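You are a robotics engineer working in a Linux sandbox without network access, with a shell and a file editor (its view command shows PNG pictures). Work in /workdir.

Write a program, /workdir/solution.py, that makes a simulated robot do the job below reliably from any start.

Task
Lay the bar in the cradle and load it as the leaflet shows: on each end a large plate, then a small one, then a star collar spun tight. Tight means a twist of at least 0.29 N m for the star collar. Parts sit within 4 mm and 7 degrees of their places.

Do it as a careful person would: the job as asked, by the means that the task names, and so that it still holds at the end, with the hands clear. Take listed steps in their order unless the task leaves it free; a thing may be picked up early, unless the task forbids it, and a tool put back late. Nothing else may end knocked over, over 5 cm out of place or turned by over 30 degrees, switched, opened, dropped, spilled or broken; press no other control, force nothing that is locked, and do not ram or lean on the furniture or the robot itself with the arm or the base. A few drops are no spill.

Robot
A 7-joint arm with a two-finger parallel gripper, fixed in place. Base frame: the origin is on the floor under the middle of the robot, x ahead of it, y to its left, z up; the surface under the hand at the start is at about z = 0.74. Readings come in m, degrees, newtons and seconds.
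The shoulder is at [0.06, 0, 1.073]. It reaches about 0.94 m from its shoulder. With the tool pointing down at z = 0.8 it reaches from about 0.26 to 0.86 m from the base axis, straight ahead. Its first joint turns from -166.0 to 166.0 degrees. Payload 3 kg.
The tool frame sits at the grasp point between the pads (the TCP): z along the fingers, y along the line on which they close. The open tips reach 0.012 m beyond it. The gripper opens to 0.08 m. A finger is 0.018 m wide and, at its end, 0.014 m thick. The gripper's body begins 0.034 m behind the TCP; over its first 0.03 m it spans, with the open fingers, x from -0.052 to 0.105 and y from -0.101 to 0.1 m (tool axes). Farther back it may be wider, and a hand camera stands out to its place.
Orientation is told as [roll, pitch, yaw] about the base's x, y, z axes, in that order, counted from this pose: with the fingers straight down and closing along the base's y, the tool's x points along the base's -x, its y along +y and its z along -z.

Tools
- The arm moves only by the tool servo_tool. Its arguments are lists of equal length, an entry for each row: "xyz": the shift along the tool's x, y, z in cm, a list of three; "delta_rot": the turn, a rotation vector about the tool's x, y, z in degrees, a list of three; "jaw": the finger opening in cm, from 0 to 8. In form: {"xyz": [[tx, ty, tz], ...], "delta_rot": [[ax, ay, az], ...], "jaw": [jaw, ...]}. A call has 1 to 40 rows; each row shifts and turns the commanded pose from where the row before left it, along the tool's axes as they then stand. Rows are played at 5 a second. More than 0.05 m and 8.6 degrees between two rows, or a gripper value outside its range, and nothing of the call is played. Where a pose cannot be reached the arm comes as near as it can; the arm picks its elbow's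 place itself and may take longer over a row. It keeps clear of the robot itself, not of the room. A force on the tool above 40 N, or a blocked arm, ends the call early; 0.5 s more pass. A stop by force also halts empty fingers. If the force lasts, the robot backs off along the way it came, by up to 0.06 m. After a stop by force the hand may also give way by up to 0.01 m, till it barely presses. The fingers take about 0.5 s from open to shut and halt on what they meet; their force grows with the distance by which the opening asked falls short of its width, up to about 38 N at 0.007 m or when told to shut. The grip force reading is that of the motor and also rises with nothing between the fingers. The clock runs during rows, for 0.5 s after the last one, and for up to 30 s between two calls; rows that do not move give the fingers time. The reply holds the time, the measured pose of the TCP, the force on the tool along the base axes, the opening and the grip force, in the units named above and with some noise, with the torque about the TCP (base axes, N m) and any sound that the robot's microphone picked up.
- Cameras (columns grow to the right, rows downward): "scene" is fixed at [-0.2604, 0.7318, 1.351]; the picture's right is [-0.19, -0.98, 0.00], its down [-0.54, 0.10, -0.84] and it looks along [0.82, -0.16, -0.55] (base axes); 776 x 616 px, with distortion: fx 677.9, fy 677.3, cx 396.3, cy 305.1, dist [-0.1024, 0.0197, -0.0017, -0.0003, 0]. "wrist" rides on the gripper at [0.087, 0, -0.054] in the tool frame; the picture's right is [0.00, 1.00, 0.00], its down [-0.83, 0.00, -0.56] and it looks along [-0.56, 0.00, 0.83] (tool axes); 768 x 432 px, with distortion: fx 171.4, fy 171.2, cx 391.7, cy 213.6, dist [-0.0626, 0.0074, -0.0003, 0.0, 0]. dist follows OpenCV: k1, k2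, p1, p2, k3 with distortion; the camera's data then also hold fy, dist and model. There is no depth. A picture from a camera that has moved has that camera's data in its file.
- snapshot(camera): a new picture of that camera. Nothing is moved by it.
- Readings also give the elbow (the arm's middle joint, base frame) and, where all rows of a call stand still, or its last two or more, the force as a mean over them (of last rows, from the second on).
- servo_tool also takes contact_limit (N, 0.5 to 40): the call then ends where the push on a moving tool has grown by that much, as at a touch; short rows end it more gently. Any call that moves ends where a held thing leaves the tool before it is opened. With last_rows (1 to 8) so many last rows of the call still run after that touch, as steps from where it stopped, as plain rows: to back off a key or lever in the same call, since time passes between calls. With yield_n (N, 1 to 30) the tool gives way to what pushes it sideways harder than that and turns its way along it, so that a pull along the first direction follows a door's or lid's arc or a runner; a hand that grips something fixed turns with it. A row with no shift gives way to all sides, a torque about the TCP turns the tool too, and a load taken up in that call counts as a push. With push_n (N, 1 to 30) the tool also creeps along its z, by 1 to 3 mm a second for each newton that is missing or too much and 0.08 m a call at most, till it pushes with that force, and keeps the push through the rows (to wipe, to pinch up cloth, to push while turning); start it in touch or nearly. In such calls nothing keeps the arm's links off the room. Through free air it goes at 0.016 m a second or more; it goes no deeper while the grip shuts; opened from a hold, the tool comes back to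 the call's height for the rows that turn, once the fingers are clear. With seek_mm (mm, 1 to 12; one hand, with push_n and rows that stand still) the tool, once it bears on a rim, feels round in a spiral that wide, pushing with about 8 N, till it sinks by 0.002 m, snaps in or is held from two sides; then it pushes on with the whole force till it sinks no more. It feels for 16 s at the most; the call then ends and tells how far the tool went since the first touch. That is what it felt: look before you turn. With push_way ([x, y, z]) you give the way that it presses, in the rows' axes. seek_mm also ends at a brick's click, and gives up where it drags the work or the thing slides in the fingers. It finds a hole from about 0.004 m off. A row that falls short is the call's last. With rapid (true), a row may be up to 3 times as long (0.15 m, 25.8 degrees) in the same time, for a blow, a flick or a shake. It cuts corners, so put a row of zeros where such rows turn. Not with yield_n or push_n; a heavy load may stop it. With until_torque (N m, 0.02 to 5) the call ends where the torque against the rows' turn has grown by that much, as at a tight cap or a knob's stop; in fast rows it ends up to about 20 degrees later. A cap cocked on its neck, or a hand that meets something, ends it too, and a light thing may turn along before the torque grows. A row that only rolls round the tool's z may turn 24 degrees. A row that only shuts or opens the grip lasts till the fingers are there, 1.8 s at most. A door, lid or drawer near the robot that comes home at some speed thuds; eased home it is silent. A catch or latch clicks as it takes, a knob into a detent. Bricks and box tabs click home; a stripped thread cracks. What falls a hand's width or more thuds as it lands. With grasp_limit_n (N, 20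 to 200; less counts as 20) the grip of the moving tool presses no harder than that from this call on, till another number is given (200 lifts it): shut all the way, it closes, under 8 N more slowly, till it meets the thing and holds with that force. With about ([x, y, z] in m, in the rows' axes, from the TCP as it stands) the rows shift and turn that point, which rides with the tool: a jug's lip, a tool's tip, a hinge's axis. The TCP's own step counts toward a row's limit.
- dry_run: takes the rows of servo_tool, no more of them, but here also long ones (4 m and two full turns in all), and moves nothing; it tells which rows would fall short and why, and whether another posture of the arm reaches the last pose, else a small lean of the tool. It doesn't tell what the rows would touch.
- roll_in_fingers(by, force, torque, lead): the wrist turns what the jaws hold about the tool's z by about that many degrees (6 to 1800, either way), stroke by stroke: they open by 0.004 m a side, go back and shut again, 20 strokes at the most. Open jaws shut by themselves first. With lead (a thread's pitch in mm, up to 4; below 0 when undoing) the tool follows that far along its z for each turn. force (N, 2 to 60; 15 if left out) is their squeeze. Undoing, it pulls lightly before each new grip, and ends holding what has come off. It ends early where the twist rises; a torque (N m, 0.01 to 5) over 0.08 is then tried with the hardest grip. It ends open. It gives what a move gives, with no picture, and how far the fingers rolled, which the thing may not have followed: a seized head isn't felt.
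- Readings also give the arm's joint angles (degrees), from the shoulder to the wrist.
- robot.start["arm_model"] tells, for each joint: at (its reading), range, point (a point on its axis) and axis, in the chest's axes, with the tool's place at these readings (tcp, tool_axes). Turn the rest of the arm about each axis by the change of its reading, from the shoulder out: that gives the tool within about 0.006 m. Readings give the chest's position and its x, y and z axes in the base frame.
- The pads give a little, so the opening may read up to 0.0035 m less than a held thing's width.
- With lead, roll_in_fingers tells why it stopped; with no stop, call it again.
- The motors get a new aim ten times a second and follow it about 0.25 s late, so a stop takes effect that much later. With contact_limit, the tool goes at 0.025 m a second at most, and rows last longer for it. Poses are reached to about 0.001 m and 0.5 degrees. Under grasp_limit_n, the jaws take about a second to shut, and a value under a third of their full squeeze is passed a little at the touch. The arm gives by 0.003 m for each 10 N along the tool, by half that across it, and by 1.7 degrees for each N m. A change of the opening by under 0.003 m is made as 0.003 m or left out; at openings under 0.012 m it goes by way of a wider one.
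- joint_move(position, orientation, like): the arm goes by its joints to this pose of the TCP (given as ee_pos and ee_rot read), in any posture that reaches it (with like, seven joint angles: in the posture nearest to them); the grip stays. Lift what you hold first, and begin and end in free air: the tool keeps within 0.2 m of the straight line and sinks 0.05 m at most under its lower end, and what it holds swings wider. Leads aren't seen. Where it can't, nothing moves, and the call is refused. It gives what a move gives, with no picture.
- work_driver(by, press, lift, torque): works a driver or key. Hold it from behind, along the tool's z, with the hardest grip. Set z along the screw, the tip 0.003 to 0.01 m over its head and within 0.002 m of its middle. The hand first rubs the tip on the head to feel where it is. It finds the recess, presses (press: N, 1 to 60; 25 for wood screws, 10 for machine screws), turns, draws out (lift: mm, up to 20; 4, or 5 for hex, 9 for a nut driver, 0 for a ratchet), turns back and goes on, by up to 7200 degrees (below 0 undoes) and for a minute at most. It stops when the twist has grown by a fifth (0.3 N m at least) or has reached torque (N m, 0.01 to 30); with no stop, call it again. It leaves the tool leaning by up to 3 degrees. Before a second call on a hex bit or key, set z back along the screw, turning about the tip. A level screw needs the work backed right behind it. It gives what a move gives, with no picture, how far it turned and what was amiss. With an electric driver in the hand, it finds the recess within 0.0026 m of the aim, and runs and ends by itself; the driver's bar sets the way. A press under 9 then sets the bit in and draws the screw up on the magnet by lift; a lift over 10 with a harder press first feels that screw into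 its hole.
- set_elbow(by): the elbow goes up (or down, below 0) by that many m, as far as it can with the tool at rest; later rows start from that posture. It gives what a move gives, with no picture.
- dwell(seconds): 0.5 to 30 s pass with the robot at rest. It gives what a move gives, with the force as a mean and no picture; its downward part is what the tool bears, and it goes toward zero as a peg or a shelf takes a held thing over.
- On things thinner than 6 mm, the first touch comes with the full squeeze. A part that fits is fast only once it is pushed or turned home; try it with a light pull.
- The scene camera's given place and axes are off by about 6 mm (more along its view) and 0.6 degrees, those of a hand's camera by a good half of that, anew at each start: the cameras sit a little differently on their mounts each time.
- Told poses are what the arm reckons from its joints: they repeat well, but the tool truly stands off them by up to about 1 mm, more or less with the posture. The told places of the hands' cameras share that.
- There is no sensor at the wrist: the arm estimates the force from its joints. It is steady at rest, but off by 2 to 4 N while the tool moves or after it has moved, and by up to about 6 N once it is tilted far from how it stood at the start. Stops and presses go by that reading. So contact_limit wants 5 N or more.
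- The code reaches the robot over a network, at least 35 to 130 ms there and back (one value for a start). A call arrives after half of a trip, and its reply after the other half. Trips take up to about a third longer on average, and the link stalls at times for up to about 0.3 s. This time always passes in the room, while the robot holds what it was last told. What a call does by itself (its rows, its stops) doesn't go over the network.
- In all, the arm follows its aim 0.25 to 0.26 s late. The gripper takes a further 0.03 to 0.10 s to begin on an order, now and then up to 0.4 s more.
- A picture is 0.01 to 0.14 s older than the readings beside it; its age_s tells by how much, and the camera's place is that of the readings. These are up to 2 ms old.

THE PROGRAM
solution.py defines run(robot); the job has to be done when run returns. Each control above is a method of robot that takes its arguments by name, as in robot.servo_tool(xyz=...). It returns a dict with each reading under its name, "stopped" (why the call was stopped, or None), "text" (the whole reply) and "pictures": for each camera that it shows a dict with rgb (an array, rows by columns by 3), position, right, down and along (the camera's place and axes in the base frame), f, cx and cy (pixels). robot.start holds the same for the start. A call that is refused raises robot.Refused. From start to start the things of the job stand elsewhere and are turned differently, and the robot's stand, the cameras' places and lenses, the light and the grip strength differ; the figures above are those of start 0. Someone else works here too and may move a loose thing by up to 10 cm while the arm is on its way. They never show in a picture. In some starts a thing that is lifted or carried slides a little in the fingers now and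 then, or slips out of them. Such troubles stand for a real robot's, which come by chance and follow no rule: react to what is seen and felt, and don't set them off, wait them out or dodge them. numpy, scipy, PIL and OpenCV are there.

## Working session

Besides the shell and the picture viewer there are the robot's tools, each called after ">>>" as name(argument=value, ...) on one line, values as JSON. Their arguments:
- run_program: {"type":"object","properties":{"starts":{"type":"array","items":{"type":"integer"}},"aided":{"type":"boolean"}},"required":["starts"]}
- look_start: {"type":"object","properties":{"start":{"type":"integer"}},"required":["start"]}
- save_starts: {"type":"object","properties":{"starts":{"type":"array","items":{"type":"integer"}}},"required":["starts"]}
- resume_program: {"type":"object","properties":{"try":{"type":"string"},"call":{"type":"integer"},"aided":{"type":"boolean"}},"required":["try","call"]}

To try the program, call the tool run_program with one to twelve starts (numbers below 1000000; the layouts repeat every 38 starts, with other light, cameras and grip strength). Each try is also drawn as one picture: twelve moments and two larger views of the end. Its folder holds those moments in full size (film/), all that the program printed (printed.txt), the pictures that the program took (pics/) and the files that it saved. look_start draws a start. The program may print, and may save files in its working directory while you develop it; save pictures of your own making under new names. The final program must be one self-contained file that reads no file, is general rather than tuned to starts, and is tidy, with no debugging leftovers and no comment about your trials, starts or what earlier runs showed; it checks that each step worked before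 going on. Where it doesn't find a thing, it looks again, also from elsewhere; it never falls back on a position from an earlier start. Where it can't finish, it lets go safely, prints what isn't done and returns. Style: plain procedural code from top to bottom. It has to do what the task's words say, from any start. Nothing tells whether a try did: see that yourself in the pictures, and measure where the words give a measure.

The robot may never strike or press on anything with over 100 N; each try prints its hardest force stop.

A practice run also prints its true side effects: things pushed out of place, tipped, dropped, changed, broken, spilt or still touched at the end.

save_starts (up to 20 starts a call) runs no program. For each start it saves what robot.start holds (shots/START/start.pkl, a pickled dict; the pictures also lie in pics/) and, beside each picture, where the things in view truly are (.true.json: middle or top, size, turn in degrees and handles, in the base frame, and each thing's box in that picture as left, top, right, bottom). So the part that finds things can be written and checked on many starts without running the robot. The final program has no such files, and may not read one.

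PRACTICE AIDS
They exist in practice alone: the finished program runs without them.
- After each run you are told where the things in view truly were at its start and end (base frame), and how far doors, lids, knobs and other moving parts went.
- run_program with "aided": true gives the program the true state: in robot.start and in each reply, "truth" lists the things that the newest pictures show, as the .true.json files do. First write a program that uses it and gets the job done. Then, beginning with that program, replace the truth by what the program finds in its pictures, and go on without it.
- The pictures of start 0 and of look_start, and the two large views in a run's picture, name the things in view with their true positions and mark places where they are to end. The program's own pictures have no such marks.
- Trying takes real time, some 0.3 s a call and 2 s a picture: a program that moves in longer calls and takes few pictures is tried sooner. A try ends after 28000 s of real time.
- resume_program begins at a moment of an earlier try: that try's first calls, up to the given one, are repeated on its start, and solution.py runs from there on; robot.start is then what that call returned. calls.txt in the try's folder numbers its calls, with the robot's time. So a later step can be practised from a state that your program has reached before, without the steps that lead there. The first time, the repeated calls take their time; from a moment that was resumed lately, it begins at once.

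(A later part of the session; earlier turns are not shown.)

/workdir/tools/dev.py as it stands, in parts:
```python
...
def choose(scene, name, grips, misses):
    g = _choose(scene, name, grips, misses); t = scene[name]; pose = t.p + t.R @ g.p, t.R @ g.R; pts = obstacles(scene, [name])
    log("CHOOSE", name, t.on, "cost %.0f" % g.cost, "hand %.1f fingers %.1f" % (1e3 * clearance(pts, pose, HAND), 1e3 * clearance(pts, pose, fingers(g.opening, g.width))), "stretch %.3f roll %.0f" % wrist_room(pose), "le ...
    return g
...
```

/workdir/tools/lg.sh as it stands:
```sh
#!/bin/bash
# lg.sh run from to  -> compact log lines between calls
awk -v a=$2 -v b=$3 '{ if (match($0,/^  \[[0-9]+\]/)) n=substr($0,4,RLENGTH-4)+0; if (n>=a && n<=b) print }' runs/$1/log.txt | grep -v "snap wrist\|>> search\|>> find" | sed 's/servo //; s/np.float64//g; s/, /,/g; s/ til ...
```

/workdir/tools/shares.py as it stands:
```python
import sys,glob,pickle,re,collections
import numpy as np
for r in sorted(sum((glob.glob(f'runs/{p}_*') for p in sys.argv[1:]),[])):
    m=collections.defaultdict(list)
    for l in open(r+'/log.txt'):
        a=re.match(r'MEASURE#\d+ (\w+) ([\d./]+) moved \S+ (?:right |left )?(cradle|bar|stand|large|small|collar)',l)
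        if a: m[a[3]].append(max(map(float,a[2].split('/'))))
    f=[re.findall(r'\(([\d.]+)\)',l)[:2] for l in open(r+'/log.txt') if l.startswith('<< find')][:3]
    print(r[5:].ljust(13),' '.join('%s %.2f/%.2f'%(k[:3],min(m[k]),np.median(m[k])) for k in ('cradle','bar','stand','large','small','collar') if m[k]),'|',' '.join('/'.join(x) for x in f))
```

```bash
cd /workdir && sed -i 's/np.arccos(-pose\[1\]\[2, 2\])/np.arccos(min(1, -pose[1][2, 2]))/' tools/dev.py; for s in 60 65 70 71; do echo $s; grep -A60 "PRINT Trouble" runs/039_start$s/log.txt | grep "PRINT Trouble\|POSE\|CHOOSE" | sed 's/Trouble with the //; s/; the comm.*//' | awk '/PRINT/{n=0} {if(n++<3) print}' | cut -c1-130; done; python tools/shares.py 039; grep ">> stroke\|<< distance\|<< wring\|<< stroke\|>> spin" runs/039_start66/log.txt | tail -52 | cut -c1-50 | sed 's/_collar//; s/ collar//; s/\(0\.[0-9]\{4\}\)[0-9]*/\1/; s/>> //; s/<< //' | tr '\n' ';'; ls tools; grep -l -i "undo\|loosen" runs/*/solution.py | head
```

```text
60
PRINT left small plate: the left small plate slipped out of the fingers.
POSE 0.72 [0.2561 0.6559 0.7847] tilt 90 true (array([ 0., -0.,  1.]), 90)
CHOOSE left small plate left stand cost 0 hand 49.5 fingers 14.3 stretch 0.105 roll -33 lean 1
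65
PRINT left large plate: the left large plate slipped out of the fingers.
POSE 0.82 [0.2256 0.723  0.793 ] tilt 90 true (array([ 1.,  0., -1.]), 90)
CHOOSE left large plate left stand cost 0 hand 45.2 fingers 14.2 stretch 0.050 roll 0 lean 1
PRINT right small plate: stopped in row 9: the held thing left the tool
POSE 0.80 [0.5829 0.4153 0.7471] tilt 7 true (array([ 1.,  0., -3.]), 174)
CHOOSE right small plate None cost 131 hand 6.5 fingers 2.4 stretch 0.088 roll 128 lean 15
PRINT right collar: the right collar slipped out of the fingers.
POSE 0.79 [0.6681 0.2906 0.7698] tilt 9 true (array([ 0., -0., -1.]), 6)
CHOOSE right collar None cost 60 hand 13.1 fingers -0.7 stretch -0.003 roll -58 lean 61
PRINT left collar: the left collar slipped out of the fingers.
POSE 0.67 [0.1241 0.7489 0.7709] tilt 88 true (array([ 1., -0., -1.]), 90)
CHOOSE left collar None cost 15 hand 20.7 fingers 0.7 stretch 0.043 roll 87 lean 13
70
PRINT left large plate: the left large plate slipped out of the fingers.
POSE 0.74 [0.1971 0.7089 0.7923] tilt 90 true (array([ 0., -0., -2.]), 90)
CHOOSE left large plate left stand cost 0 hand 45.4 fingers 14.2 stretch 0.077 roll -37 lean 1
PRINT left small plate: stopped in row 11: the held thing left the tool
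POSE 0.81 [0.2839 0.5983 0.7749] tilt 90 true (array([-0., -1., -2.]), 90)
CHOOSE left small plate None cost 20 hand 5.4 fingers 44.0 stretch 0.155 roll -8 lean 4
71
PRINT left small plate: the left small plate slipped out of the fingers.
POSE 0.65 [0.075  0.7083 0.7822] tilt 90 true (array([-1.,  0., -3.]), 90)
CHOOSE left small plate left stand cost 0 hand 49.7 fingers 14.3 stretch 0.084 roll -58 lean 0
039_start13   cra 0.57/0.67 bar 0.57/0.59 sta 0.76/0.80 lar 0.66/0.74 sma 0.58/0.79 col 0.24/0.55 | 0.73 0.66 0.7/0.66
039_start30   cra 0.00/0.66 bar 0.59/0.59 sta 0.61/0.72 lar 0.53/0.69 sma 0.51/0.77 col 0.19/0.42 | 0.72  0.58/0.55
039_start47   cra 0.49/0.70 bar 0.57/0.57 sta 0.66/0.75 lar 0.60/0.74 sma 0.54/0.76 col 0.34/0.47 | 0.58 0.45 0.66/0.56
039_start60   cra 0.56/0.68 bar 0.60/0.61 sta 0.71/0.80 lar 0.62/0.72 sma 0.60/0.81 col 0.34/0.54 | 0.7 0.66 0.7/0.68
039_start62   cra 0.52/0.70 bar 0.60/0.66 sta 0.76/0.78 lar 0.60/0.75 sma 0.64/0.81 col 0.37/0.51 | 0.7 0.56 0.67/0.58
039_start65   cra 0.53/0.62 bar 0.57/0.58 sta 0.74/0.76 lar 0.53/0.70 sma 0.57/0.76 col 0.31/0.49 | 0.7 0.61 0.71/0.63
039_start66   cra 0.46/0.62 bar 0.57/0.57 sta 0.61/0.73 lar 0.55/0.73 sma 0.51/0.74 col 0.33/0.48 | 0.62 0.6 0.66/0.66
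039_start67   cra 0.55/0.67 bar 0.55/0.57 sta 0.70/0.76 lar 0.60/0.70 sma 0.54/0.82 col 0.38/0.53 | 0.78 0.61 0.68/0.65
039_start70   cra 0.58/0.67 bar 0.57/0.58 sta 0.75/0.78 lar 0.66/0.77 sma 0.58/0.80 col 0.39/0.55 | 0.76 0.64 0.69/0.65
039_start71   cra 0.42/0.65 bar 0.56/0.57 sta 0.66/0.73 lar 0.57/0.71 sma 0.52/0.74 col 0.20/0.51 | 0.59 0.54 0.67/0.59
039_start72   cra 0.53/0.68 bar 0.58/0.58 sta 0.69/0.79 lar 0.66/0.74 sma 0.56/0.82 col 0.27/0.59 | 0.77 0.67 0.73/0.64
039_start74   cra 0.56/0.69 bar 0.56/0.62 sta 0.78/0.81 lar 0.59/0.74 sma 0.64/0.83 col 0.34/0.51 | 0.82 0.71 0.72/0.69
distance_out 0.0996;stroke right call 260;stroke True;distance_out 0.0969;stroke right call 322;stroke True;distance_out 0.0943;stroke right call 384;stroke True;wring 0.4920;stroke right call 415;stroke True;wring 0.3500;stroke right call 451;stroke True;wring 0.4736;stroke right call 482;stroke True;wring 0.5315;spin left call 529;distance_out 0.1034;stroke left call 531;stroke True;distance_out 0.0991;stroke left call 593;stroke True;distance_out 0.0965;stroke left call 655;stroke True;distance_out 0.0942;stroke left call 717;stroke True;wring 0.4457;stroke left call 753;stroke True;wring 0.2634;stroke left call 787;stroke False;stroke left call 803;stroke False;stroke left call 819;stroke False;stroke left call 835;stroke False;stroke left call 851;stroke True;wring 0.4987;stroke left call 885;stroke True;wring 0.4555;distance_out 0.0921;distance_out 0.0957;base.py
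bench.py
bench_find.py
bench_pose.py
cam.py
data.py
dev.py
diag.py
drift.py
exp_batch.py
exp_drop.py
exp_span.py
exp_thread.py
fits.py
ik.py
lay.py
lay2.py
lg.sh
mont.py
park.py
pr.sh
samples.py
shares.py
sub.py
summ.py
summ2.py
sw.py
topview.py
vis.py
worst.py
wr.py
```

```bash
cd /workdir && tools/lg.sh 039_start66 753 852 150 | grep -v "j6.6\|j7.8" | cut -c1-150; grep -c "stroke_collar False" runs/03[689]*/log.txt | grep -v ":0"
```

```text
<< wring_collar 0.44570000000000004
>> stroke_collar left collar call 753
  [758] n2 j0.0 t1384 p [0.2715,0.6248,0.8281] [-9.2,-14.9,-0.8] F [-3.5,2.4,-1.7] w 0.0485 21.7 q [113,52,-45,96,23,52,65]  
  [759] n6 j0.0 t1386 p [0.2717,0.6218,0.8274] [31.1,-13.2,-10.9] F [0.8,-1.3,-0.5] w 0.0473 19.2 q [90,39,-11,117,50,-9,39]  
  [762] n2 j0.0 t1392 p [0.2713,0.6251,0.8268] [-30.7,-12.8,4.5] F [-2.2,1.9,-5.2] w 0.0469 21.9 q [105,64,-44,70,17,82,65]  
  [763] n8 j0.0 t1394 p [0.2732,0.6217,0.8257] [31.3,-13.1,-11.2] F [2.8,1.9,-4.2] w 0.0469 21.7 q [89,39,-10,117,50,-10,39]  
  [766] n2 j0.0 t1400 p [0.2723,0.6252,0.8272] [-30.3,-13.1,4.3] F [-3.0,-0.8,-1.9] w 0.0469 22.0 q [105,64,-44,71,17,82,65]  
  [767] n3 j0.0 t1401 p [0.2733,0.6244,0.8277] [-8.8,-14.8,-0.7] F [0.5,1.9,-1.7] w 0.0469 22.0 q [114,53,-46,96,25,51,64]  
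<< stroke_collar True
>> wring_collar left collar 0 0.009 call 769
MEASURE#92 True 0.63 moved 0.7 cradle err ax 2.6 lat -0.9 z 0.0 yaw -0.4; bar err ax 3.6 lat -0.9 z -0.5 yaw -0.4
MEASURE#93 True 0.65 moved 1.1 left large plate err ax 3.0 lat 1.1 z -0.5 yaw -0.4; left small plate err ax 2.5 lat 0.8 z -0.5 yaw -0.4
  [776] n2 j0.0 t1418 p [0.2792,0.6304,0.8334] [0.3,-19.8,-12.3] F [-4.2,2.4,0.2] w 0.0631 21.9 q [117,53,-49,100,26,43,75]  
  [777] n2 j0.0 t1419 p [0.2792,0.6308,0.8331] [0.0,-19.8,-12.2] F [-5.7,-1.8,4.5] w 0.0629 22.0 q [117,54,-49,100,26,44,75]  
  [778] n2 j0.0 t1420 p [0.2794,0.6311,0.8328] [-0.2,-19.8,-12.1] F [-6.0,-3.0,6.8] w 0.0627 21.8 q [117,54,-49,99,26,44,75]  
  [779] n2 j0.0 t1421 p [0.2791,0.6314,0.8315] [-0.4,-19.8,-12.0] F [-6.8,-4.6,10.0] w 0.0623 22.4 q [117,54,-48,99,26,44,75]  
  [780] n2 j0.0 t1422 p [0.2793,0.6313,0.8309] [-0.4,-19.8,-12.0] F [-7.0,-5.0,11.6] w 0.0623 22.2 q [117,54,-48,99,26,44,75]  
  [781] n2 j0.0 t1423 p [0.2794,0.6316,0.8283] [-0.7,-19.8,-12.0] F [-9.2,-6.5,12.2] w 0.0621 21.4 q [116,54,-48,99,26,44,75]  
  [782] n2 j0.0 t1424 p [0.2795,0.6315,0.8269] [-0.6,-19.9,-12.0] F [-8.4,-9.0,13.1] w 0.0617 22.3 q [116,54,-48,99,26,44,75]  
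  [783] n2 j0.0 t1425 p [0.2797,0.6315,0.8248] [-0.6,-19.9,-12.0] F [-7.4,-10.0,12.9] w 0.0604 22.3 q [116,54,-48,98,26,44,75]  
  [784] n2 j0.0 t1426 p [0.2799,0.633,0.8203] [-0.4,-19.8,-12.1] F [-5.5,-5.9,8.5] w 0.0585 22.3 q [116,55,-48,98,26,43,75]  
  [785] n2 j0.0 t1428 p [0.2798,0.6329,0.8202] [-0.6,-19.8,-11.9] F [-5.5,-2.8,2.2] w 0.0583 22.2 q [116,55,-48,98,26,44,75]  
<< wring_collar 0.2634
>> stroke_collar left collar call 787
  [792] n2 j0.0 t1439 p [0.2713,0.6245,0.8284] [-9.6,-14.4,-1.0] F [-1.4,-0.2,-1.1] w 0.0507 22.0 q [112,52,-44,95,23,52,66]  
  [793] n6 j0.0 t1440 p [0.2713,0.6222,0.8265] [30.6,-12.5,-10.8] F [0.2,-1.8,-4.1] w 0.0507 22.0 q [90,39,-11,117,49,-8,40]  
  [796] n2 j0.0 t1445 p [0.2713,0.6245,0.8288] [-0.1,-14.5,-3.5] F [-1.8,2.1,1.1] w 0.05 21.7 q [115,50,-45,103,29,40,63]  
  [797] n4 j0.0 t1446 p [0.2717,0.6216,0.8272] [30.6,-12.7,-10.9] F [0.4,-0.8,-0.9] w 0.05 21.3 q [91,39,-11,117,51,-8,39]  
  [800] n2 j0.0 t1450 p [0.2716,0.6243,0.828] [0.1,-14.5,-3.6] F [-0.2,0.7,-1.5] w 0.0505 21.9 q [116,50,-47,103,31,40,61]  
  [801] n1 j0.0 t1451 p [0.2716,0.6243,0.828] [0.1,-14.6,-3.6] F [-0.2,0.6,-1.2] w 0.0505 22.2 q [116,50,-47,103,31,40,61]  
<< stroke_collar False
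>> stroke_collar left collar call 803
  [808] n2 j0.0 t1461 p [0.2721,0.6256,0.8274] [-30.7,-12.9,4.3] F [-3.5,0.9,-1.8] w 0.05 22.5 q [105,64,-44,70,18,83,65]  
  [809] n8 j0.0 t1464 p [0.2735,0.622,0.8252] [30.8,-13.2,-10.9] F [2.1,0.3,-5.2] w 0.0502 22.0 q [91,39,-11,116,56,-8,34]  
  [812] n2 j0.0 t1468 p [0.2727,0.6241,0.8281] [0.3,-15.1,-3.3] F [-1.1,0.7,0.6] w 0.0507 21.9 q [117,51,-48,103,32,40,61]  
  [813] n4 j0.0 t1470 p [0.2734,0.6217,0.8261] [30.9,-13.1,-10.9] F [0.6,-2.4,-1.9] w 0.0503 21.2 q [92,40,-12,114,63,-8,27]  
  [816] n2 j0.0 t1474 p [0.2729,0.6245,0.8283] [0.1,-15.2,-3.4] F [-1.3,-0.5,-0.6] w 0.0507 21.8 q [119,53,-50,103,36,42,59]  
  [817] n1 j0.0 t1475 p [0.2729,0.6245,0.8283] [0.1,-15.2,-3.4] F [-1.1,-0.3,-0.3] w 0.0507 21.8 q [119,53,-50,103,36,42,59]  
<< stroke_collar False
>> stroke_collar left collar call 819
  [824] n2 j0.0 t1486 p [0.2724,0.6252,0.8265] [-30.8,-12.5,4.4] F [-2.3,-0.3,-0.8] w 0.0498 22.2 q [107,66,-48,70,21,84,63]  
  [825] n8 j0.0 t1488 p [0.2729,0.6223,0.8262] [31.0,-13.0,-11.1] F [4.1,0.2,-0.6] w 0.0469 21.7 q [95,41,-15,112,72,-6,21]  
  [828] n2 j0.0 t1494 p [0.2725,0.6252,0.8265] [-31.0,-12.6,4.4] F [-1.3,0.3,-1.1] w 0.0467 22.3 q [107,67,-48,69,21,84,63]  
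  [829] n8 j0.0 t1496 p [0.2741,0.6221,0.8249] [30.6,-13.0,-10.7] F [3.3,1.5,0.0] w 0.0469 21.9 q [96,41,-16,112,73,-5,20]  
  [832] n2 j0.0 t1500 p [0.2719,0.6255,0.8263] [-31.2,-12.7,4.5] F [-1.9,1.4,-2.7] w 0.049 22.2 q [107,67,-49,69,23,85,62]  
  [833] n3 j0.0 t1502 p [0.2734,0.6245,0.8275] [-9.5,-14.7,-0.8] F [2.5,1.8,1.1] w 0.0488 21.1 q [117,57,-52,95,32,55,60]  
<< stroke_collar False
>> stroke_collar left collar call 835
  [840] n2 j0.0 t1513 p [0.2722,0.6228,0.8282] [21.6,-14.2,-8.9] F [-0.4,-0.1,0.7] w 0.0507 22.4 q [114,46,-38,114,55,12,44]  
  [841] n2 j0.0 t1514 p [0.2723,0.6217,0.827] [30.5,-13.5,-10.8] F [-0.3,-1.4,-0.4] w 0.0507 21.6 q [97,41,-16,113,70,-5,23]  
  [844] n2 j0.0 t1518 p [0.2726,0.624,0.8276] [-0.3,-14.9,-3.5] F [0.0,0.0,-0.9] w 0.0498 22.2 q [120,54,-51,102,37,43,58]  
  [845] n4 j0.0 t1519 p [0.273,0.6219,0.826] [30.5,-13.4,-11.1] F [0.9,0.0,-3.9] w 0.0498 21.9 q [100,42,-20,112,75,-3,20]  
  [848] n2 j0.0 t1524 p [0.2729,0.6241,0.8276] [-0.3,-15.3,-3.6] F [-0.9,-0.2,-1.3] w 0.0505 22.0 q [120,55,-52,102,38,43,58]  
  [849] n1 j0.0 t1524 p [0.2729,0.6241,0.8276] [-0.3,-15.3,-3.5] F [-0.8,-0.2,-1.3] w 0.0505 22.1 q [120,55,-52,102,38,43,58]  
<< stroke_collar False
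>> stroke_collar left collar call 851
runs/036_start1/log.txt:3
runs/038_start15/log.txt:2
runs/038_start23/log.txt:2
runs/039_start66/log.txt:4
```

```bash
cd /workdir && cat tools/wr.py | head -50; echo ------; cat tools/sw.py | head -30; echo -----; ls runs | sed 's/_.*//' | sort -u | tr '\n' ' '; for r in $(ls runs | sed 's/_.*//' | sort -u); do f=$(ls runs/${r}_*/solution.py | head -1); echo "$r $(wc -l < $f) $(grep -o '^def [a-z_]*\(wring\|twist\|torq\|undo\|tight\|back\|probe\|test\)[a-z_]*' $f | tr '\n' ' ')"; done; ls *.md *.txt notes* 2>/dev/null
```

```text
import re,sys,glob,numpy as np
for r in sorted(glob.glob('runs/'+sys.argv[1]+'*')):
    L=open(r+'/log.txt').read().split('\n'); n=0
    for i,l in enumerate(L):
        if l.startswith('>> spin_collar'): n=0
        if l.startswith('>> stroke_collar'): n+=1
        if l.startswith('>> wring'):
            rows=[]
            for m in L[i+1:]:
                if m.startswith('<< wring') or m.startswith('PRINT'): break
                g=re.search(r'j([\d.]+) t\d+ p \[(.*?)\] \[.*?\] F \[(.*?)\] w ([\d.]+) ([\d.]+)',m)
                if g: rows.append((float(g[1]),np.array(eval(g[2])),np.array(eval(g[3])),float(g[4]),float(g[5])))
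            ks=[j for j,x in enumerate(rows) if x[0]==0]
            if not ks: continue
            k=ks[0]; a=np.radians(float(l.split()[4])); F0=rows[k-1][2][2]; z0=rows[k-1][1][2]
            S=[rows[j] for j in ks[:-1] or ks]
            print(r[-7:].strip('_'),l.split()[2][0],'n%d a%s G%.0f'%(n,l.split()[4][:3],S[0][4]),'F',' '.join('%.0f'%(x[2][2]-F0) for x in S),'| w',' '.join('%.0f'%(x[3]*1e4-600) for x in S[::2]),'| dz %.1f %.1f'%((S[0][1][2]-z0)*1e3,(S[-1][1][2]-z0)*1e3))
------
import re,sys,glob
for r in sorted(glob.glob('runs/'+sys.argv[1]+'*')):
    out=''; on=False; prev=1
    for l in open(r+'/log.txt'):
        if l.startswith('>> spin'): out+='\n   '+l.split()[2][0]
        if l.startswith('>> stroke'): on=True; out+=' ['
        elif l.startswith('>>'): on=False
        if l.startswith('<< wring'): out+=' W%.0f'%float(l.split()[2])
        g=re.search(r'j([\d.]+) t.* w ([\d.]+) ',l)
        if g and on:
            if float(g[1])==0:
                out+=(' ' if prev else '>')+'%.0f'%(float(g[2])*1e4-400)
            prev=float(g[1])
    print(r[-7:],re.sub(r'\[((?: \d+>\d+){3})(?: \d+>\d+){6,}',r'[\1 ..',out))
-----
003 004 005 006 007 008 009 010 011 012 013 014 015 016 017 018 019 020 021 022 023 024 025 026 027 028 029 030 031 032 033 034 035 036 037 038 039 003  
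004 78 
005 91 
006 81 
007 82 
008 82 
009 85 
010 88 
011 83 
012 92 
013 92 
014 118 
015 137 
016 98 
017 138 
018 103 
019 100 
020 110 
021 147 
022 100 
023 103 
024 103 
025 110 
026 115 
027 92 
028 92 
029 92 
030 94 
031 912 def wring_collar 
032 948 def wring_collar 
033 947 def wring_collar 
034 975 def wring_collar 
035 1021 def wring_collar 
036 1000 def wring_collar 
037 1283 def wring_collar 
038 1268 def wring_collar 
039 1288 def wring_collar ls: cannot access 'runs/003_*/solution.py': No such file or directory
bash: $f: ambiguous redirect
```

```bash
cd /workdir && wc -l src/*.py && cat src/f_job.py
```

```text
   94 src/a_head.py
   37 src/b_models.py
  259 src/c_vision.py
  142 src/d_motion.py
  209 src/e_scene.py
  406 src/f_job.py
   57 src/g_run.py
 1204 total


# ---------------------------------------------------------------- the steps of the job

def check_hold(arm, name):
    if arm.reading["width"] < 0.006:
        raise Trouble(f"the {name} slipped out of the fingers")


def draw_near(arm, scene, name):
    """Where a stand's collar is all but out of reach, draw the stand a little nearer by the plate in its slot."""
    stand = scene[name]
    excess = reach(stand.p + stand.R @ SLOTS["collar"]) - 0.835
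    if excess > 0.003:
        pull = -min(0.032, 0.01 + 1.2 * excess) * stand.R[:, 0]
        move(arm, shifted(arm.aim, pull), shifted(arm.aim, 0.95 * pull), step=0.004, contact_limit=20)
        put(scene, with_load(scene, name), stand.p + 0.95 * pull, stand.R)


def tilted(tilt, roll, yaw=0):
    """A tool attitude that closes across a part's bore: tilted out of its plane with the camera's side going down,
    and rolled about its axis."""
    return turn(AXIS, roll) @ turn(UP, yaw) @ turn(ACROSS, -tilt) @ pointing_down(0)


def grips_for(thing):
    """The ways to take the bar or a part, with some more for a part that has fallen."""
    if thing.shape is BAR:
        attitudes = [(abs(lean), tilted(0, lean, yaw)) for lean in range(-24, 25, 4) for yaw in (0, 180)]
        return [Grip(lean, -(0.002 + 0.0002 * lean) * R[:, 2], R, 0.046, 0.027) for lean, R in attitudes]
    half, radius = corners_of(thing.shape).max(0)[:2]
    attitudes = [(abs(lean) + 5 * abs(tilt), turn(AXIS, lean) @ turn(ACROSS, tilt) @ pointing_down(yaw))
                 for lean in range(-45, 46, 5) for tilt in (0, -4, 4) for yaw in (-90, 90)]
    by_faces = [Grip(cost, (0.009 - radius) * R[:, 2], R, 0.036, 2 * half - 0.001) for cost, R in attitudes]
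    rolls = range(0, 360, 60 if thing.shape is COLLAR else 15)
    from_face = [(100 + abs(tilt + 65) + 2000 * out, out * AXIS, tilted(tilt, roll))
                 for tilt in range(-75, -44, 10) for roll in rolls for out in (0.004, 0.0075, 0.0105)]
    if thing.shape is COLLAR:
        attitudes = [(tilt + 4 * abs(roll), 0.0025 + 0.00035 * abs(roll), tilted(tilt, roll, yaw))
                     for tilt in (15, 20, 25) for roll in (0, -5, 5, -10, 10) for yaw in (0, 180)]
        usual = [Grip(cost, -out * R[:, 2], R, 0.07, 0.05) for cost, out, R in attitudes]
        more = ([Grip(*way, 0.068, 0.05) for way in from_face]
                + [g._replace(cost=g.cost + 200, p=0.6 * g.p, direct=False) for g in by_faces])
    elif thing.shape is SMALL:
        usual, more = by_faces, [Grip(*way, 0.08, 0.071) for way in from_face]
    else:
        attitudes = [tilted(-77, roll) for roll in rolls]
        usual, more = by_faces, [Grip(100, 0.009 * AXIS + s * 0.029 * R[:, 1], R, 0.044, 0.036, False)
                                 for R in attitudes for s in SIDES]
    return usual if thing.on else usual + more


def take(arm, scene, name, height):
    """Pick a thing up and lift its middle to this height. Tells whether it can go to its place in this grip."""
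    thing = scene[name]
    choice, pose = hover(arm, scene, name, grips_for(thing))
    approach = pose[1][:, 2]
    arm.misses += [pose[1]] * (not thing.on)
    settle(arm, shifted(pose, -0.04 * approach), contact_limit=15)
    move(arm, pose, step=0.01, rest=1, contact_limit=15)
    if shortfall(arm, pose, approach) > 0.004:
        raise Trouble(f"the fingers met something on their way to the {name}")
    p, R = tool_pose(arm.reading)
    if abs(grip(arm, 0) - choice.width) > 0.005:
        raise Trouble(f"the fingers did not close on the {name}")
    axis = thing.R[:, 0] @ R
    squared = axis * (ACROSS if abs(axis[1]) > 0.7 else 1 - ACROSS)
    arm.hold = (thing.p - p) @ R * [1, not choice.direct, 1], rotation(swing(axis, unit(squared))) @ R.T @ thing.R
    stand, thing.on = thing.on, "hand"
    if stand and name.endswith("small plate"):
        draw_near(arm, scene, stand)
    arm.taken, arm.misses = arm.aim, []
    move(arm, shifted(arm.aim, max(height - thing.p[2], 0.03) * UP), step=0.015, rest=1)
    check_hold(arm, name)
    return choice.direct


def pinched(arm):
    return abs(arm.hold[1][1, 0]) > 0.7


def on_table(scene, p):
    """How far a place lies behind the line up to which the table is known to reach."""
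    leaflet = scene["leaflet"]
    return (p - leaflet.p) @ leaflet.R[:, 1] + leaflet.room


def stand_up(arm, scene, name):
    """Stand the held part on its rim, in a free place where the hand can take it the usual way."""
    thing, points = scene[name], obstacles(scene)
    steps, choices = np.arange(-0.3, 0.31, 0.025), []
    for p in at_height(scene["cradle"].p, TABLE + corners_of(thing.shape)[:, 1].max()) + lattice(steps, steps, [0]):
        room = np.linalg.norm((points - p)[:, :2], axis=1).min()
        if room > 0.05 and 0.02 < on_table(scene, p) < scene["leaflet"].room - 0.05 and 0.45 < reach(p) < 0.76:
            for side in (0,) if pinched(arm) else (-70, -50, 50, 70):
                u = level(bearing(p) + side)
                attitude = pointing_down(heading(u) + 90) if pinched(arm) else tilted(-77, 0, heading(u) + 180)
                pose = holding(arm, p, u, attitude)
                gap = min(clearance(points, shifted(pose, by), HAND, 0) for by in (0 * u, -0.04 * pose[1][:, 2]))
                cost = np.linalg.norm(p - thing.p) - 3 * min(room, 0.09) - 20 * min(gap, wrist_room(pose)[0], 0.02)
                choices.append((cost, p, pose))
    if not choices:
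        raise Trouble(f"there is no room to stand the {name} up")
    _, p, pose = min(choices, key=lambda choice: choice[0])
    travel(arm, scene, shifted(pose, 0.03 * UP))
    check_hold(arm, name)
    move(arm, shifted(pose, -0.002 * UP), step=0.005, rest=1, contact_limit=8)
    grip(arm, arm.reading["width"] + (0.012 if pinched(arm) else 0.005))
    thing.p, thing.R, thing.on = p, pose[1] @ arm.hold[1], None
    clear = shifted(arm.aim, 0.03 * (UP if pinched(arm) else -level(heading(pose[1][:, 2]))))
    move(arm, clear, step=0.005)
    move(arm, (at_height(clear[0], HOVER), clear[1]))
    find_again(arm, scene, name)


def fetch(arm, scene, name):
    """Take a part in a grip in which it can go on the bar. Gives the tool's attitude for that."""
    for _ in range(3):
        direct, u = take(arm, scene, name, BAR_HEIGHT), outward(scene, name)
        if direct and pinched(arm):
            return pointing_down(heading(outward(scene, "left")) - 90)
        pose = min((holding(arm, scene["bar"].p + 0.128 * u, u, pointing_down(heading(u) + yaw)) for yaw in (0, 180)),
                   key=lambda pose: pose[1][:, 2] @ u)
        if direct and (pose[1][2, 2] < -0.85 or wrist_room(pose)[0] > 0):
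            return pose[1]
        stand_up(arm, scene, name)
    raise Trouble(f"the {name} does not stay upright")


def line_up(arm, scene, name, goal, freedom):
    """Carry the held thing to a pose by the cradle, and from there measure both in one picture."""
    thing = scene[name]
    for least in (0.42, 0.38, 0.34, 0.3, 0.26):
        travel(arm, scene, goal())
        p, R = tool_pose(arm.reading)
        thing.p, thing.R = p + R @ arm.hold[0], R @ arm.hold[1]
        views = [look(arm)]
        if not measure(views, scene, [name], freedom, least=0.25, shifts=[-0.006 * UP, -0.01 * UP]):
            raise Trouble(f"the {name} does not show in the hand")
        arm.hold = (thing.p - p) @ R, R.T @ thing.R
        if len(locate(arm, scene, "cradle", views, least)) == 1 and np.linalg.norm(goal()[0] - p) < 0.012:
            return
    raise Trouble("the cradle could not be pinned down")


def holding(arm, centre, u, attitude):
    """The tool pose, near this attitude, that has the held thing's middle at centre and its axis along u."""
    axis = attitude @ arm.hold[1][:, 0]
    R = rotation(swing(axis * np.sign(axis @ u), u)) @ attitude
    return centre - R @ arm.hold[0], R


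def square_cradle(arm, scene):
    """Turn the cradle so that the bar will lie across the arm, with the open fingers in its notches."""
    cradle = scene["cradle"]
    for _ in range(8):
        error = wrap(bearing(cradle.p) + 96 - heading(cradle.R[:, 0]), 180)
        if -14 < error < 8:
            return
        tip = cradle.R.T @ level(bearing(cradle.p) - 90)
        yaw = bearing(cradle.p) + 6 - error - heading(cradle.R[:, 0])
        grips = [Grip(lean, (0.088 + 0.0004 * lean) * UP, turn(tip, lean) @ pointing_down(yaw), 0.08, 0.08)
                 for lean in range(0, 17, 2)]
        _, (p, R) = hover(arm, scene, "cradle", grips)
        error = wrap(bearing(cradle.p) + 96 - heading(cradle.R[:, 0]), 180)
        lean = rotation(swing(-UP, R[:, 2]))
        lag = 7 * np.sign(error)
        poses = [(p, lean @ turn(UP, a) @ lean.T @ R) for a in np.linspace(0, error + lag, int(abs(error) / 2.2) + 4)]
        settle(arm, shifted(poses[0], 0.035 * UP))
        if move(arm, poses[0], step=0.01, contact_limit=12):
            move(arm, *poses, contact_limit=25)
            turned = heading(arm.aim[1][:, 1]) - heading(R[:, 1]) - lag
            move(arm, (p, lean @ turn(UP, turned) @ lean.T @ R), step=0.002)
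            put(scene, ["cradle"], cradle.p, turn(UP, turned) @ cradle.R)
        move(arm, (at_height(p, HOVER), arm.aim[1]), rest=1)
        locate(arm, scene, "cradle")
    raise Trouble("the cradle could not be turned")


def parking_place(scene):
    """A place for the cradle in easy reach, clear of the stands and of the table's edge."""
    start = scene["cradle"].p
    out, side = level(bearing(start)), level(bearing(start) + 90)
    slots = [scene[f"{end} stand"].p + scene[f"{end} stand"].R @ SLOTS["large plate"] for end in ("right", "left")]

    def cost(p):
        room = min(np.linalg.norm((p - slot)[:2]) for slot in slots)
        faults = [0.03 - (start - p) @ out, reach(p) - 0.68, 0.19 - room, 0.07 - on_table(scene, p)]
        return np.linalg.norm(p - start) + np.maximum(faults, 0) @ [2, 3, 5, 10]

    return min((start - 0.01 * a * out + 0.01 * b * side for a in range(13) for b in range(-5, 6)), key=cost)


def lay_bar(arm, scene, name):
    bar, cradle = scene[name], scene["cradle"]
    if bar.on != "cradle":
        square_cradle(arm, scene)
    take(arm, scene, name, 0.865)

    def over(height, miss=0.0):
        u, seat = outward(scene, "left"), at_height(cradle.p, BAR_HEIGHT)
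        attitudes = [turn(u, -lean) @ pointing_down(heading(u)) for lean in range(0, 31, 5)]
        attitude = next((R for R in attitudes if wrist_room((seat, R))[0] > 0.01), attitudes[-1])
        return holding(arm, seat + miss * u + height * UP, u, attitude)

    for miss in (0, 0, 0.002, -0.002, 0.004, -0.004):
        line_up(arm, scene, name, lambda: over(0.04), (3, 1, 2, 0, 3, 1))
        settle(arm, over(0.04, miss))
        check_hold(arm, name)
        move(arm, over(-0.001, miss), step=0.005, rest=1, contact_limit=20)
        check_hold(arm, name)
        if shortfall(arm, over(0, miss), -UP) < 0.009:
            break
        move(arm, over(0.04, miss), rest=1)
    else:
        raise Trouble("the bar did not go into the cradle")
    bar.p, bar.R, bar.on = at_height(cradle.p, BAR_HEIGHT), cradle.R, "cradle"
    p, R = tool_pose(arm.reading)
    move(arm, (p + 0.001 * UP + parking_place(scene) - cradle.p, R), step=0.008, rest=1)
    put(scene, with_load(scene, "cradle"), cradle.p + (tool_pose(arm.reading)[0] - p) * [1, 1, 0], cradle.R)
    grip(arm, 0.05)
    move(arm, (at_height(arm.aim[0], HOVER + 0.02), arm.aim[1]), rest=1)
    locate(arm, scene, "cradle")


def start_on_bar(arm, scene, name, attitude, front, inside, raised, freedom):
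    """Bring the held part before its end of the bar and ease it on. Gives the tool pose with the part at inside."""
    def on_axis(distance, across=0.0, up=0.0):
        u = outward(scene, name)
        return holding(arm, scene["bar"].p + distance * u + across * np.cross(UP, u) + up * UP, u, attitude)

    for miss in TRIES:
        line_up(arm, scene, name, lambda: on_axis(front, up=raised), freedom)
        settle(arm, on_axis(front, *miss))
        check_hold(arm, name)
        move(arm, on_axis(inside, *miss), step=0.003, rest=1)
        check_hold(arm, name)
        if shortfall(arm, on_axis(inside, *miss), -outward(scene, name)) < 0.0025:
            return on_axis(inside, *miss)
        move(arm, on_axis(front, *miss), step=0.005, rest=1)
    raise Trouble(f"the {name} did not go on the bar")


def let_go_on_bar(arm, scene, name, opening, distance):
    thing, u = scene[name], outward(scene, name)
    grip(arm, opening)
    thing.p, thing.on = scene["bar"].p + distance * u, "cradle"
    move(arm, (at_height(arm.aim[0], HOVER + 0.02), arm.aim[1]), rest=1)


def distance_out(arm, scene, name):
    """Look how far from the middle of the bar a part sits."""
    views = locate(arm, scene, "cradle")
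    if not measure(views, scene, [name], (4, 0, 0, 8 * name.endswith("collar"), 0, 0), least=0.18):
        raise Trouble(f"the {name} is not on the bar")
    return (scene[name].p - scene["bar"].p) @ outward(scene, name)


def start_plate(arm, scene, name):
    """Put a plate on the bar: a large one all the way, a small one as far as the fingers have room."""
    plate = scene[name]
    attitude = fetch(arm, scene, name)
    freedom = (0.3, 3, 3, 0, 0.5, 0.5) if pinched(arm) else (2, 2, 2, 0, 4, 4)
    pose = start_on_bar(arm, scene, name, attitude, 0.125, 0.108, 0, freedom)
    u, stop = outward(scene, name), SEATS["large plate"] + 0.0005 if plate.shape is LARGE else 0.099
    move(arm, shifted(pose, (stop - 0.108) * u), step=0.004, rest=1, contact_limit=15)
    reached = 0.108 + (tool_pose(arm.reading)[0] - pose[0]) @ u
    plate.R = scene["cradle"].R
    let_go_on_bar(arm, scene, name, min(arm.reading["width"] + 0.007, 0.08), reached)


def load_plate(arm, scene, name):
    """Put a plate on the bar and push it home with the shut fingers."""
    plate, seat = scene[name], SEATS[name.split(" ", 1)[1]]
    half, radius = corners_of(plate.shape).max(0)[:2]
    if plate.on != "cradle":
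        start_plate(arm, scene, name)
    for slack in (0.0025, 0.006, 0.006):
        distance = distance_out(arm, scene, name)
        if distance < seat + slack:
            return
        u, attitude = outward(scene, name), pointing_down(heading(outward(scene, "left")) - 90)
        home = scene["bar"].p + (seat + half + 0.0105) * u + (radius - 0.008) * UP, attitude
        behind = shifted(home, (distance - seat + 0.011) * u)
        travel(arm, scene, (at_height(behind[0], HOVER), attitude), jaw=0)
        move(arm, behind)
        move(arm, home, step=0.004, rest=1, contact_limit=15)
        move(arm, shifted(home, 0.008 * u), (at_height(home[0] + 0.008 * u, HOVER + 0.02), attitude), rest=1)
        plate.p = scene["bar"].p + seat * u
    raise Trouble(f"the {name} is not home")


def start_collar(arm, scene, name):
    """Put a collar on the bar and give it a first turn into the thread."""
    collar = scene[name]
    attitude = turn(outward(scene, name), 15) @ fetch(arm, scene, name)
    freedom = (2, 0.5, 2, 5, 4, 1) if abs(arm.hold[1][1, 1]) > 0.9 else (2, 2, 2, 5, 4, 4)
    p, R = start_on_bar(arm, scene, name, attitude, 0.128, 0.11, 0.05, freedom)
    u = outward(scene, name)
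    p, centre = p - 0.007 * u, p + R @ arm.hold[0]
    move(arm, (p, R), step=0.002)
    move(arm, *[(centre + turn(-u, a) @ (p - centre), turn(-u, a) @ R) for a in range(5, 31, 5)])
    collar.R = arm.aim[1] @ arm.hold[1]
    let_go_on_bar(arm, scene, name, 0.066, 0.1054)


def at_collar(scene, name, distance, angle, tilt=15, height=0.003):
    """The tool pose astride a collar, rolled by an angle about the bar in the sense that tightens."""
    u = outward(scene, name)
    roll = turn(-u, angle)
    return (scene["bar"].p + distance * u + roll @ UP * height,
            roll @ turn(np.cross(UP, u), tilt) @ pointing_down(heading(u) + 180))


def view_end(arm, scene, name):
    travel(arm, scene, at_collar(scene, name, 0.035, 0, tilt=0, height=0.085), jaw=0.066)


def stroke_range(scene, name):
    """The sixth of a turn, most nearly upright, through which the arm can roll the hand about a collar."""
    away = 1 if name.startswith("right") else -1
    far = next((a for a in range(30, 0, -2) if wrist_room(at_collar(scene, name, 0.11, away * a))[0] > 0.005), 0)
    return sorted((away * far, away * (far - 60)))


def stroke_collar(arm, scene, name, ends):
    """Turn a collar on by its flats, a sixth of a turn at most at a time, in strokes that end at these angles."""
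    collar, u = scene[name], outward(scene, name)
    low, _ = stroke_range(scene, name)
    flats = np.degrees(np.arctan2(-collar.R[2, 1], collar.R[:, 1] @ np.cross(UP, u))) + 30
    distance = max((collar.p - scene["bar"].p) @ u, SEATS["collar"])
    move(arm, shifted(at_collar(scene, name, distance + 0.01, 0), 0.07 * UP), jaw=0.066)
    if not settle(arm, at_collar(scene, name, distance + 0.0065, 0), contact_limit=15):
        raise Trouble(f"the fingers met something on their way to the {name}")
    for end in ends:
        angle = low + (flats - low + 1) % 60 - 1
        end = max(end, angle)
        move(arm, at_collar(scene, name, distance + 0.0065, angle))
        if not 0.043 < grip(arm, 0) < 0.054:
            raise Trouble(f"the fingers did not close on the {name}")
        distance = max(distance - PITCH * (end - angle) / 360, SEATS["collar"])
        move(arm, at_collar(scene, name, distance + 0.0065, end))
        flats = end + 30 * (arm.reading["width"] > 0.0487)
        grip(arm, 0.066)
        collar.p, collar.R = scene["bar"].p + distance * u, turn(-u, flats + 30) @ turn(UP, heading(u))
    move(arm, at_collar(scene, name, distance + 0.0065, 0),
         shifted(at_collar(scene, name, distance + 0.015, 0), 0.07 * UP))
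    return flats == ends[-1]


def wring_collar(arm, scene, name, angle, height):
    """Push down with one finger on a lobe and one on the far rim of the small plate, so that the bar cannot
    turn along. Gives the least twist (N m) that the push and the squeeze have put on the collar."""
    stack = [name.replace("collar", kind) for kind in SEATS]
    view_end(arm, scene, name)
    views = locate(arm, scene, "cradle")
    u = outward(scene, name)
    for part, seat in zip(stack, SEATS.values()):
        scene[part].p = scene["bar"].p + seat * u
    if not measure(views, scene, stack, (4, 2, 0, 0, 0, 0), least=0.25):
        raise Trouble(f"the {name} and its plates do not show on the bar")
    roll = turn(-u, angle)
    across, up = roll @ np.cross(UP, u), roll @ UP
    R = roll @ turn(UP, -9) @ turn(np.cross(UP, u), 20) @ pointing_down(heading(u) + 180)
    p = scene[name].p - 0.001 * u - 0.0055 * across + height * up
    move(arm, (p + 0.01 * u + 0.05 * up, R), (p + 0.01 * u + 0.022 * up, R), jaw=0.078)
    settle(arm, (p + 0.012 * up, R))
    move(arm, (p, R), step=0.005, rest=1)
    free, push = np.array(arm.reading["force"]), 0
    if 0.057 < grip(arm, 0) < 0.067:
        for depth in np.arange(0.002, 0.022, 0.002):
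            move(arm, (p - depth * up - 0.3 * depth * across, R), rest=1)
            push = max(push, (arm.reading["force"] - free) @ up)
            if push > 20 or shortfall(arm, (p, R), -up) < -0.01:
                break
        move(arm, tool_pose(arm.reading), rest=1)
    squeeze = arm.reading["grip_force"]
    grip(arm, 0.078)
    move(arm, (p + 0.01 * u + 0.05 * up, R))
    return 0.024 * push - 0.001 * squeeze


def spin_collar(arm, scene, name):
    """Run a collar down its thread to the plates, then wring it till it has borne the twist several times."""
    for batch in range(7):
        view_end(arm, scene, name)
        if distance_out(arm, scene, name) < SEATS["collar"] + 0.003 and batch >= 3:
            break
        stroke_collar(arm, scene, name, [stroke_range(scene, name)[1]] * 14)
    else:
        raise Trouble(f"the {name} does not run down to the plates")
    twists = []
    for height in (0.008, 0.009, 0.007, 0.01) * 2:
        low, high = stroke_range(scene, name)
        if stroke_collar(arm, scene, name, [high, high, low + 21]):
            twists.append(wring_collar(arm, scene, name, low + 30, height))
        if sum(twist > 1.3 * TIGHT for twist in twists) == 3:
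            break
    if sum(twist > TIGHT for twist in twists) < 2:
        raise Trouble(f"the {name} is not tight")


def load_collar(arm, scene, name):
    if scene[name].on != "cradle":
        start_collar(arm, scene, name)
    spin_collar(arm, scene, name)
```

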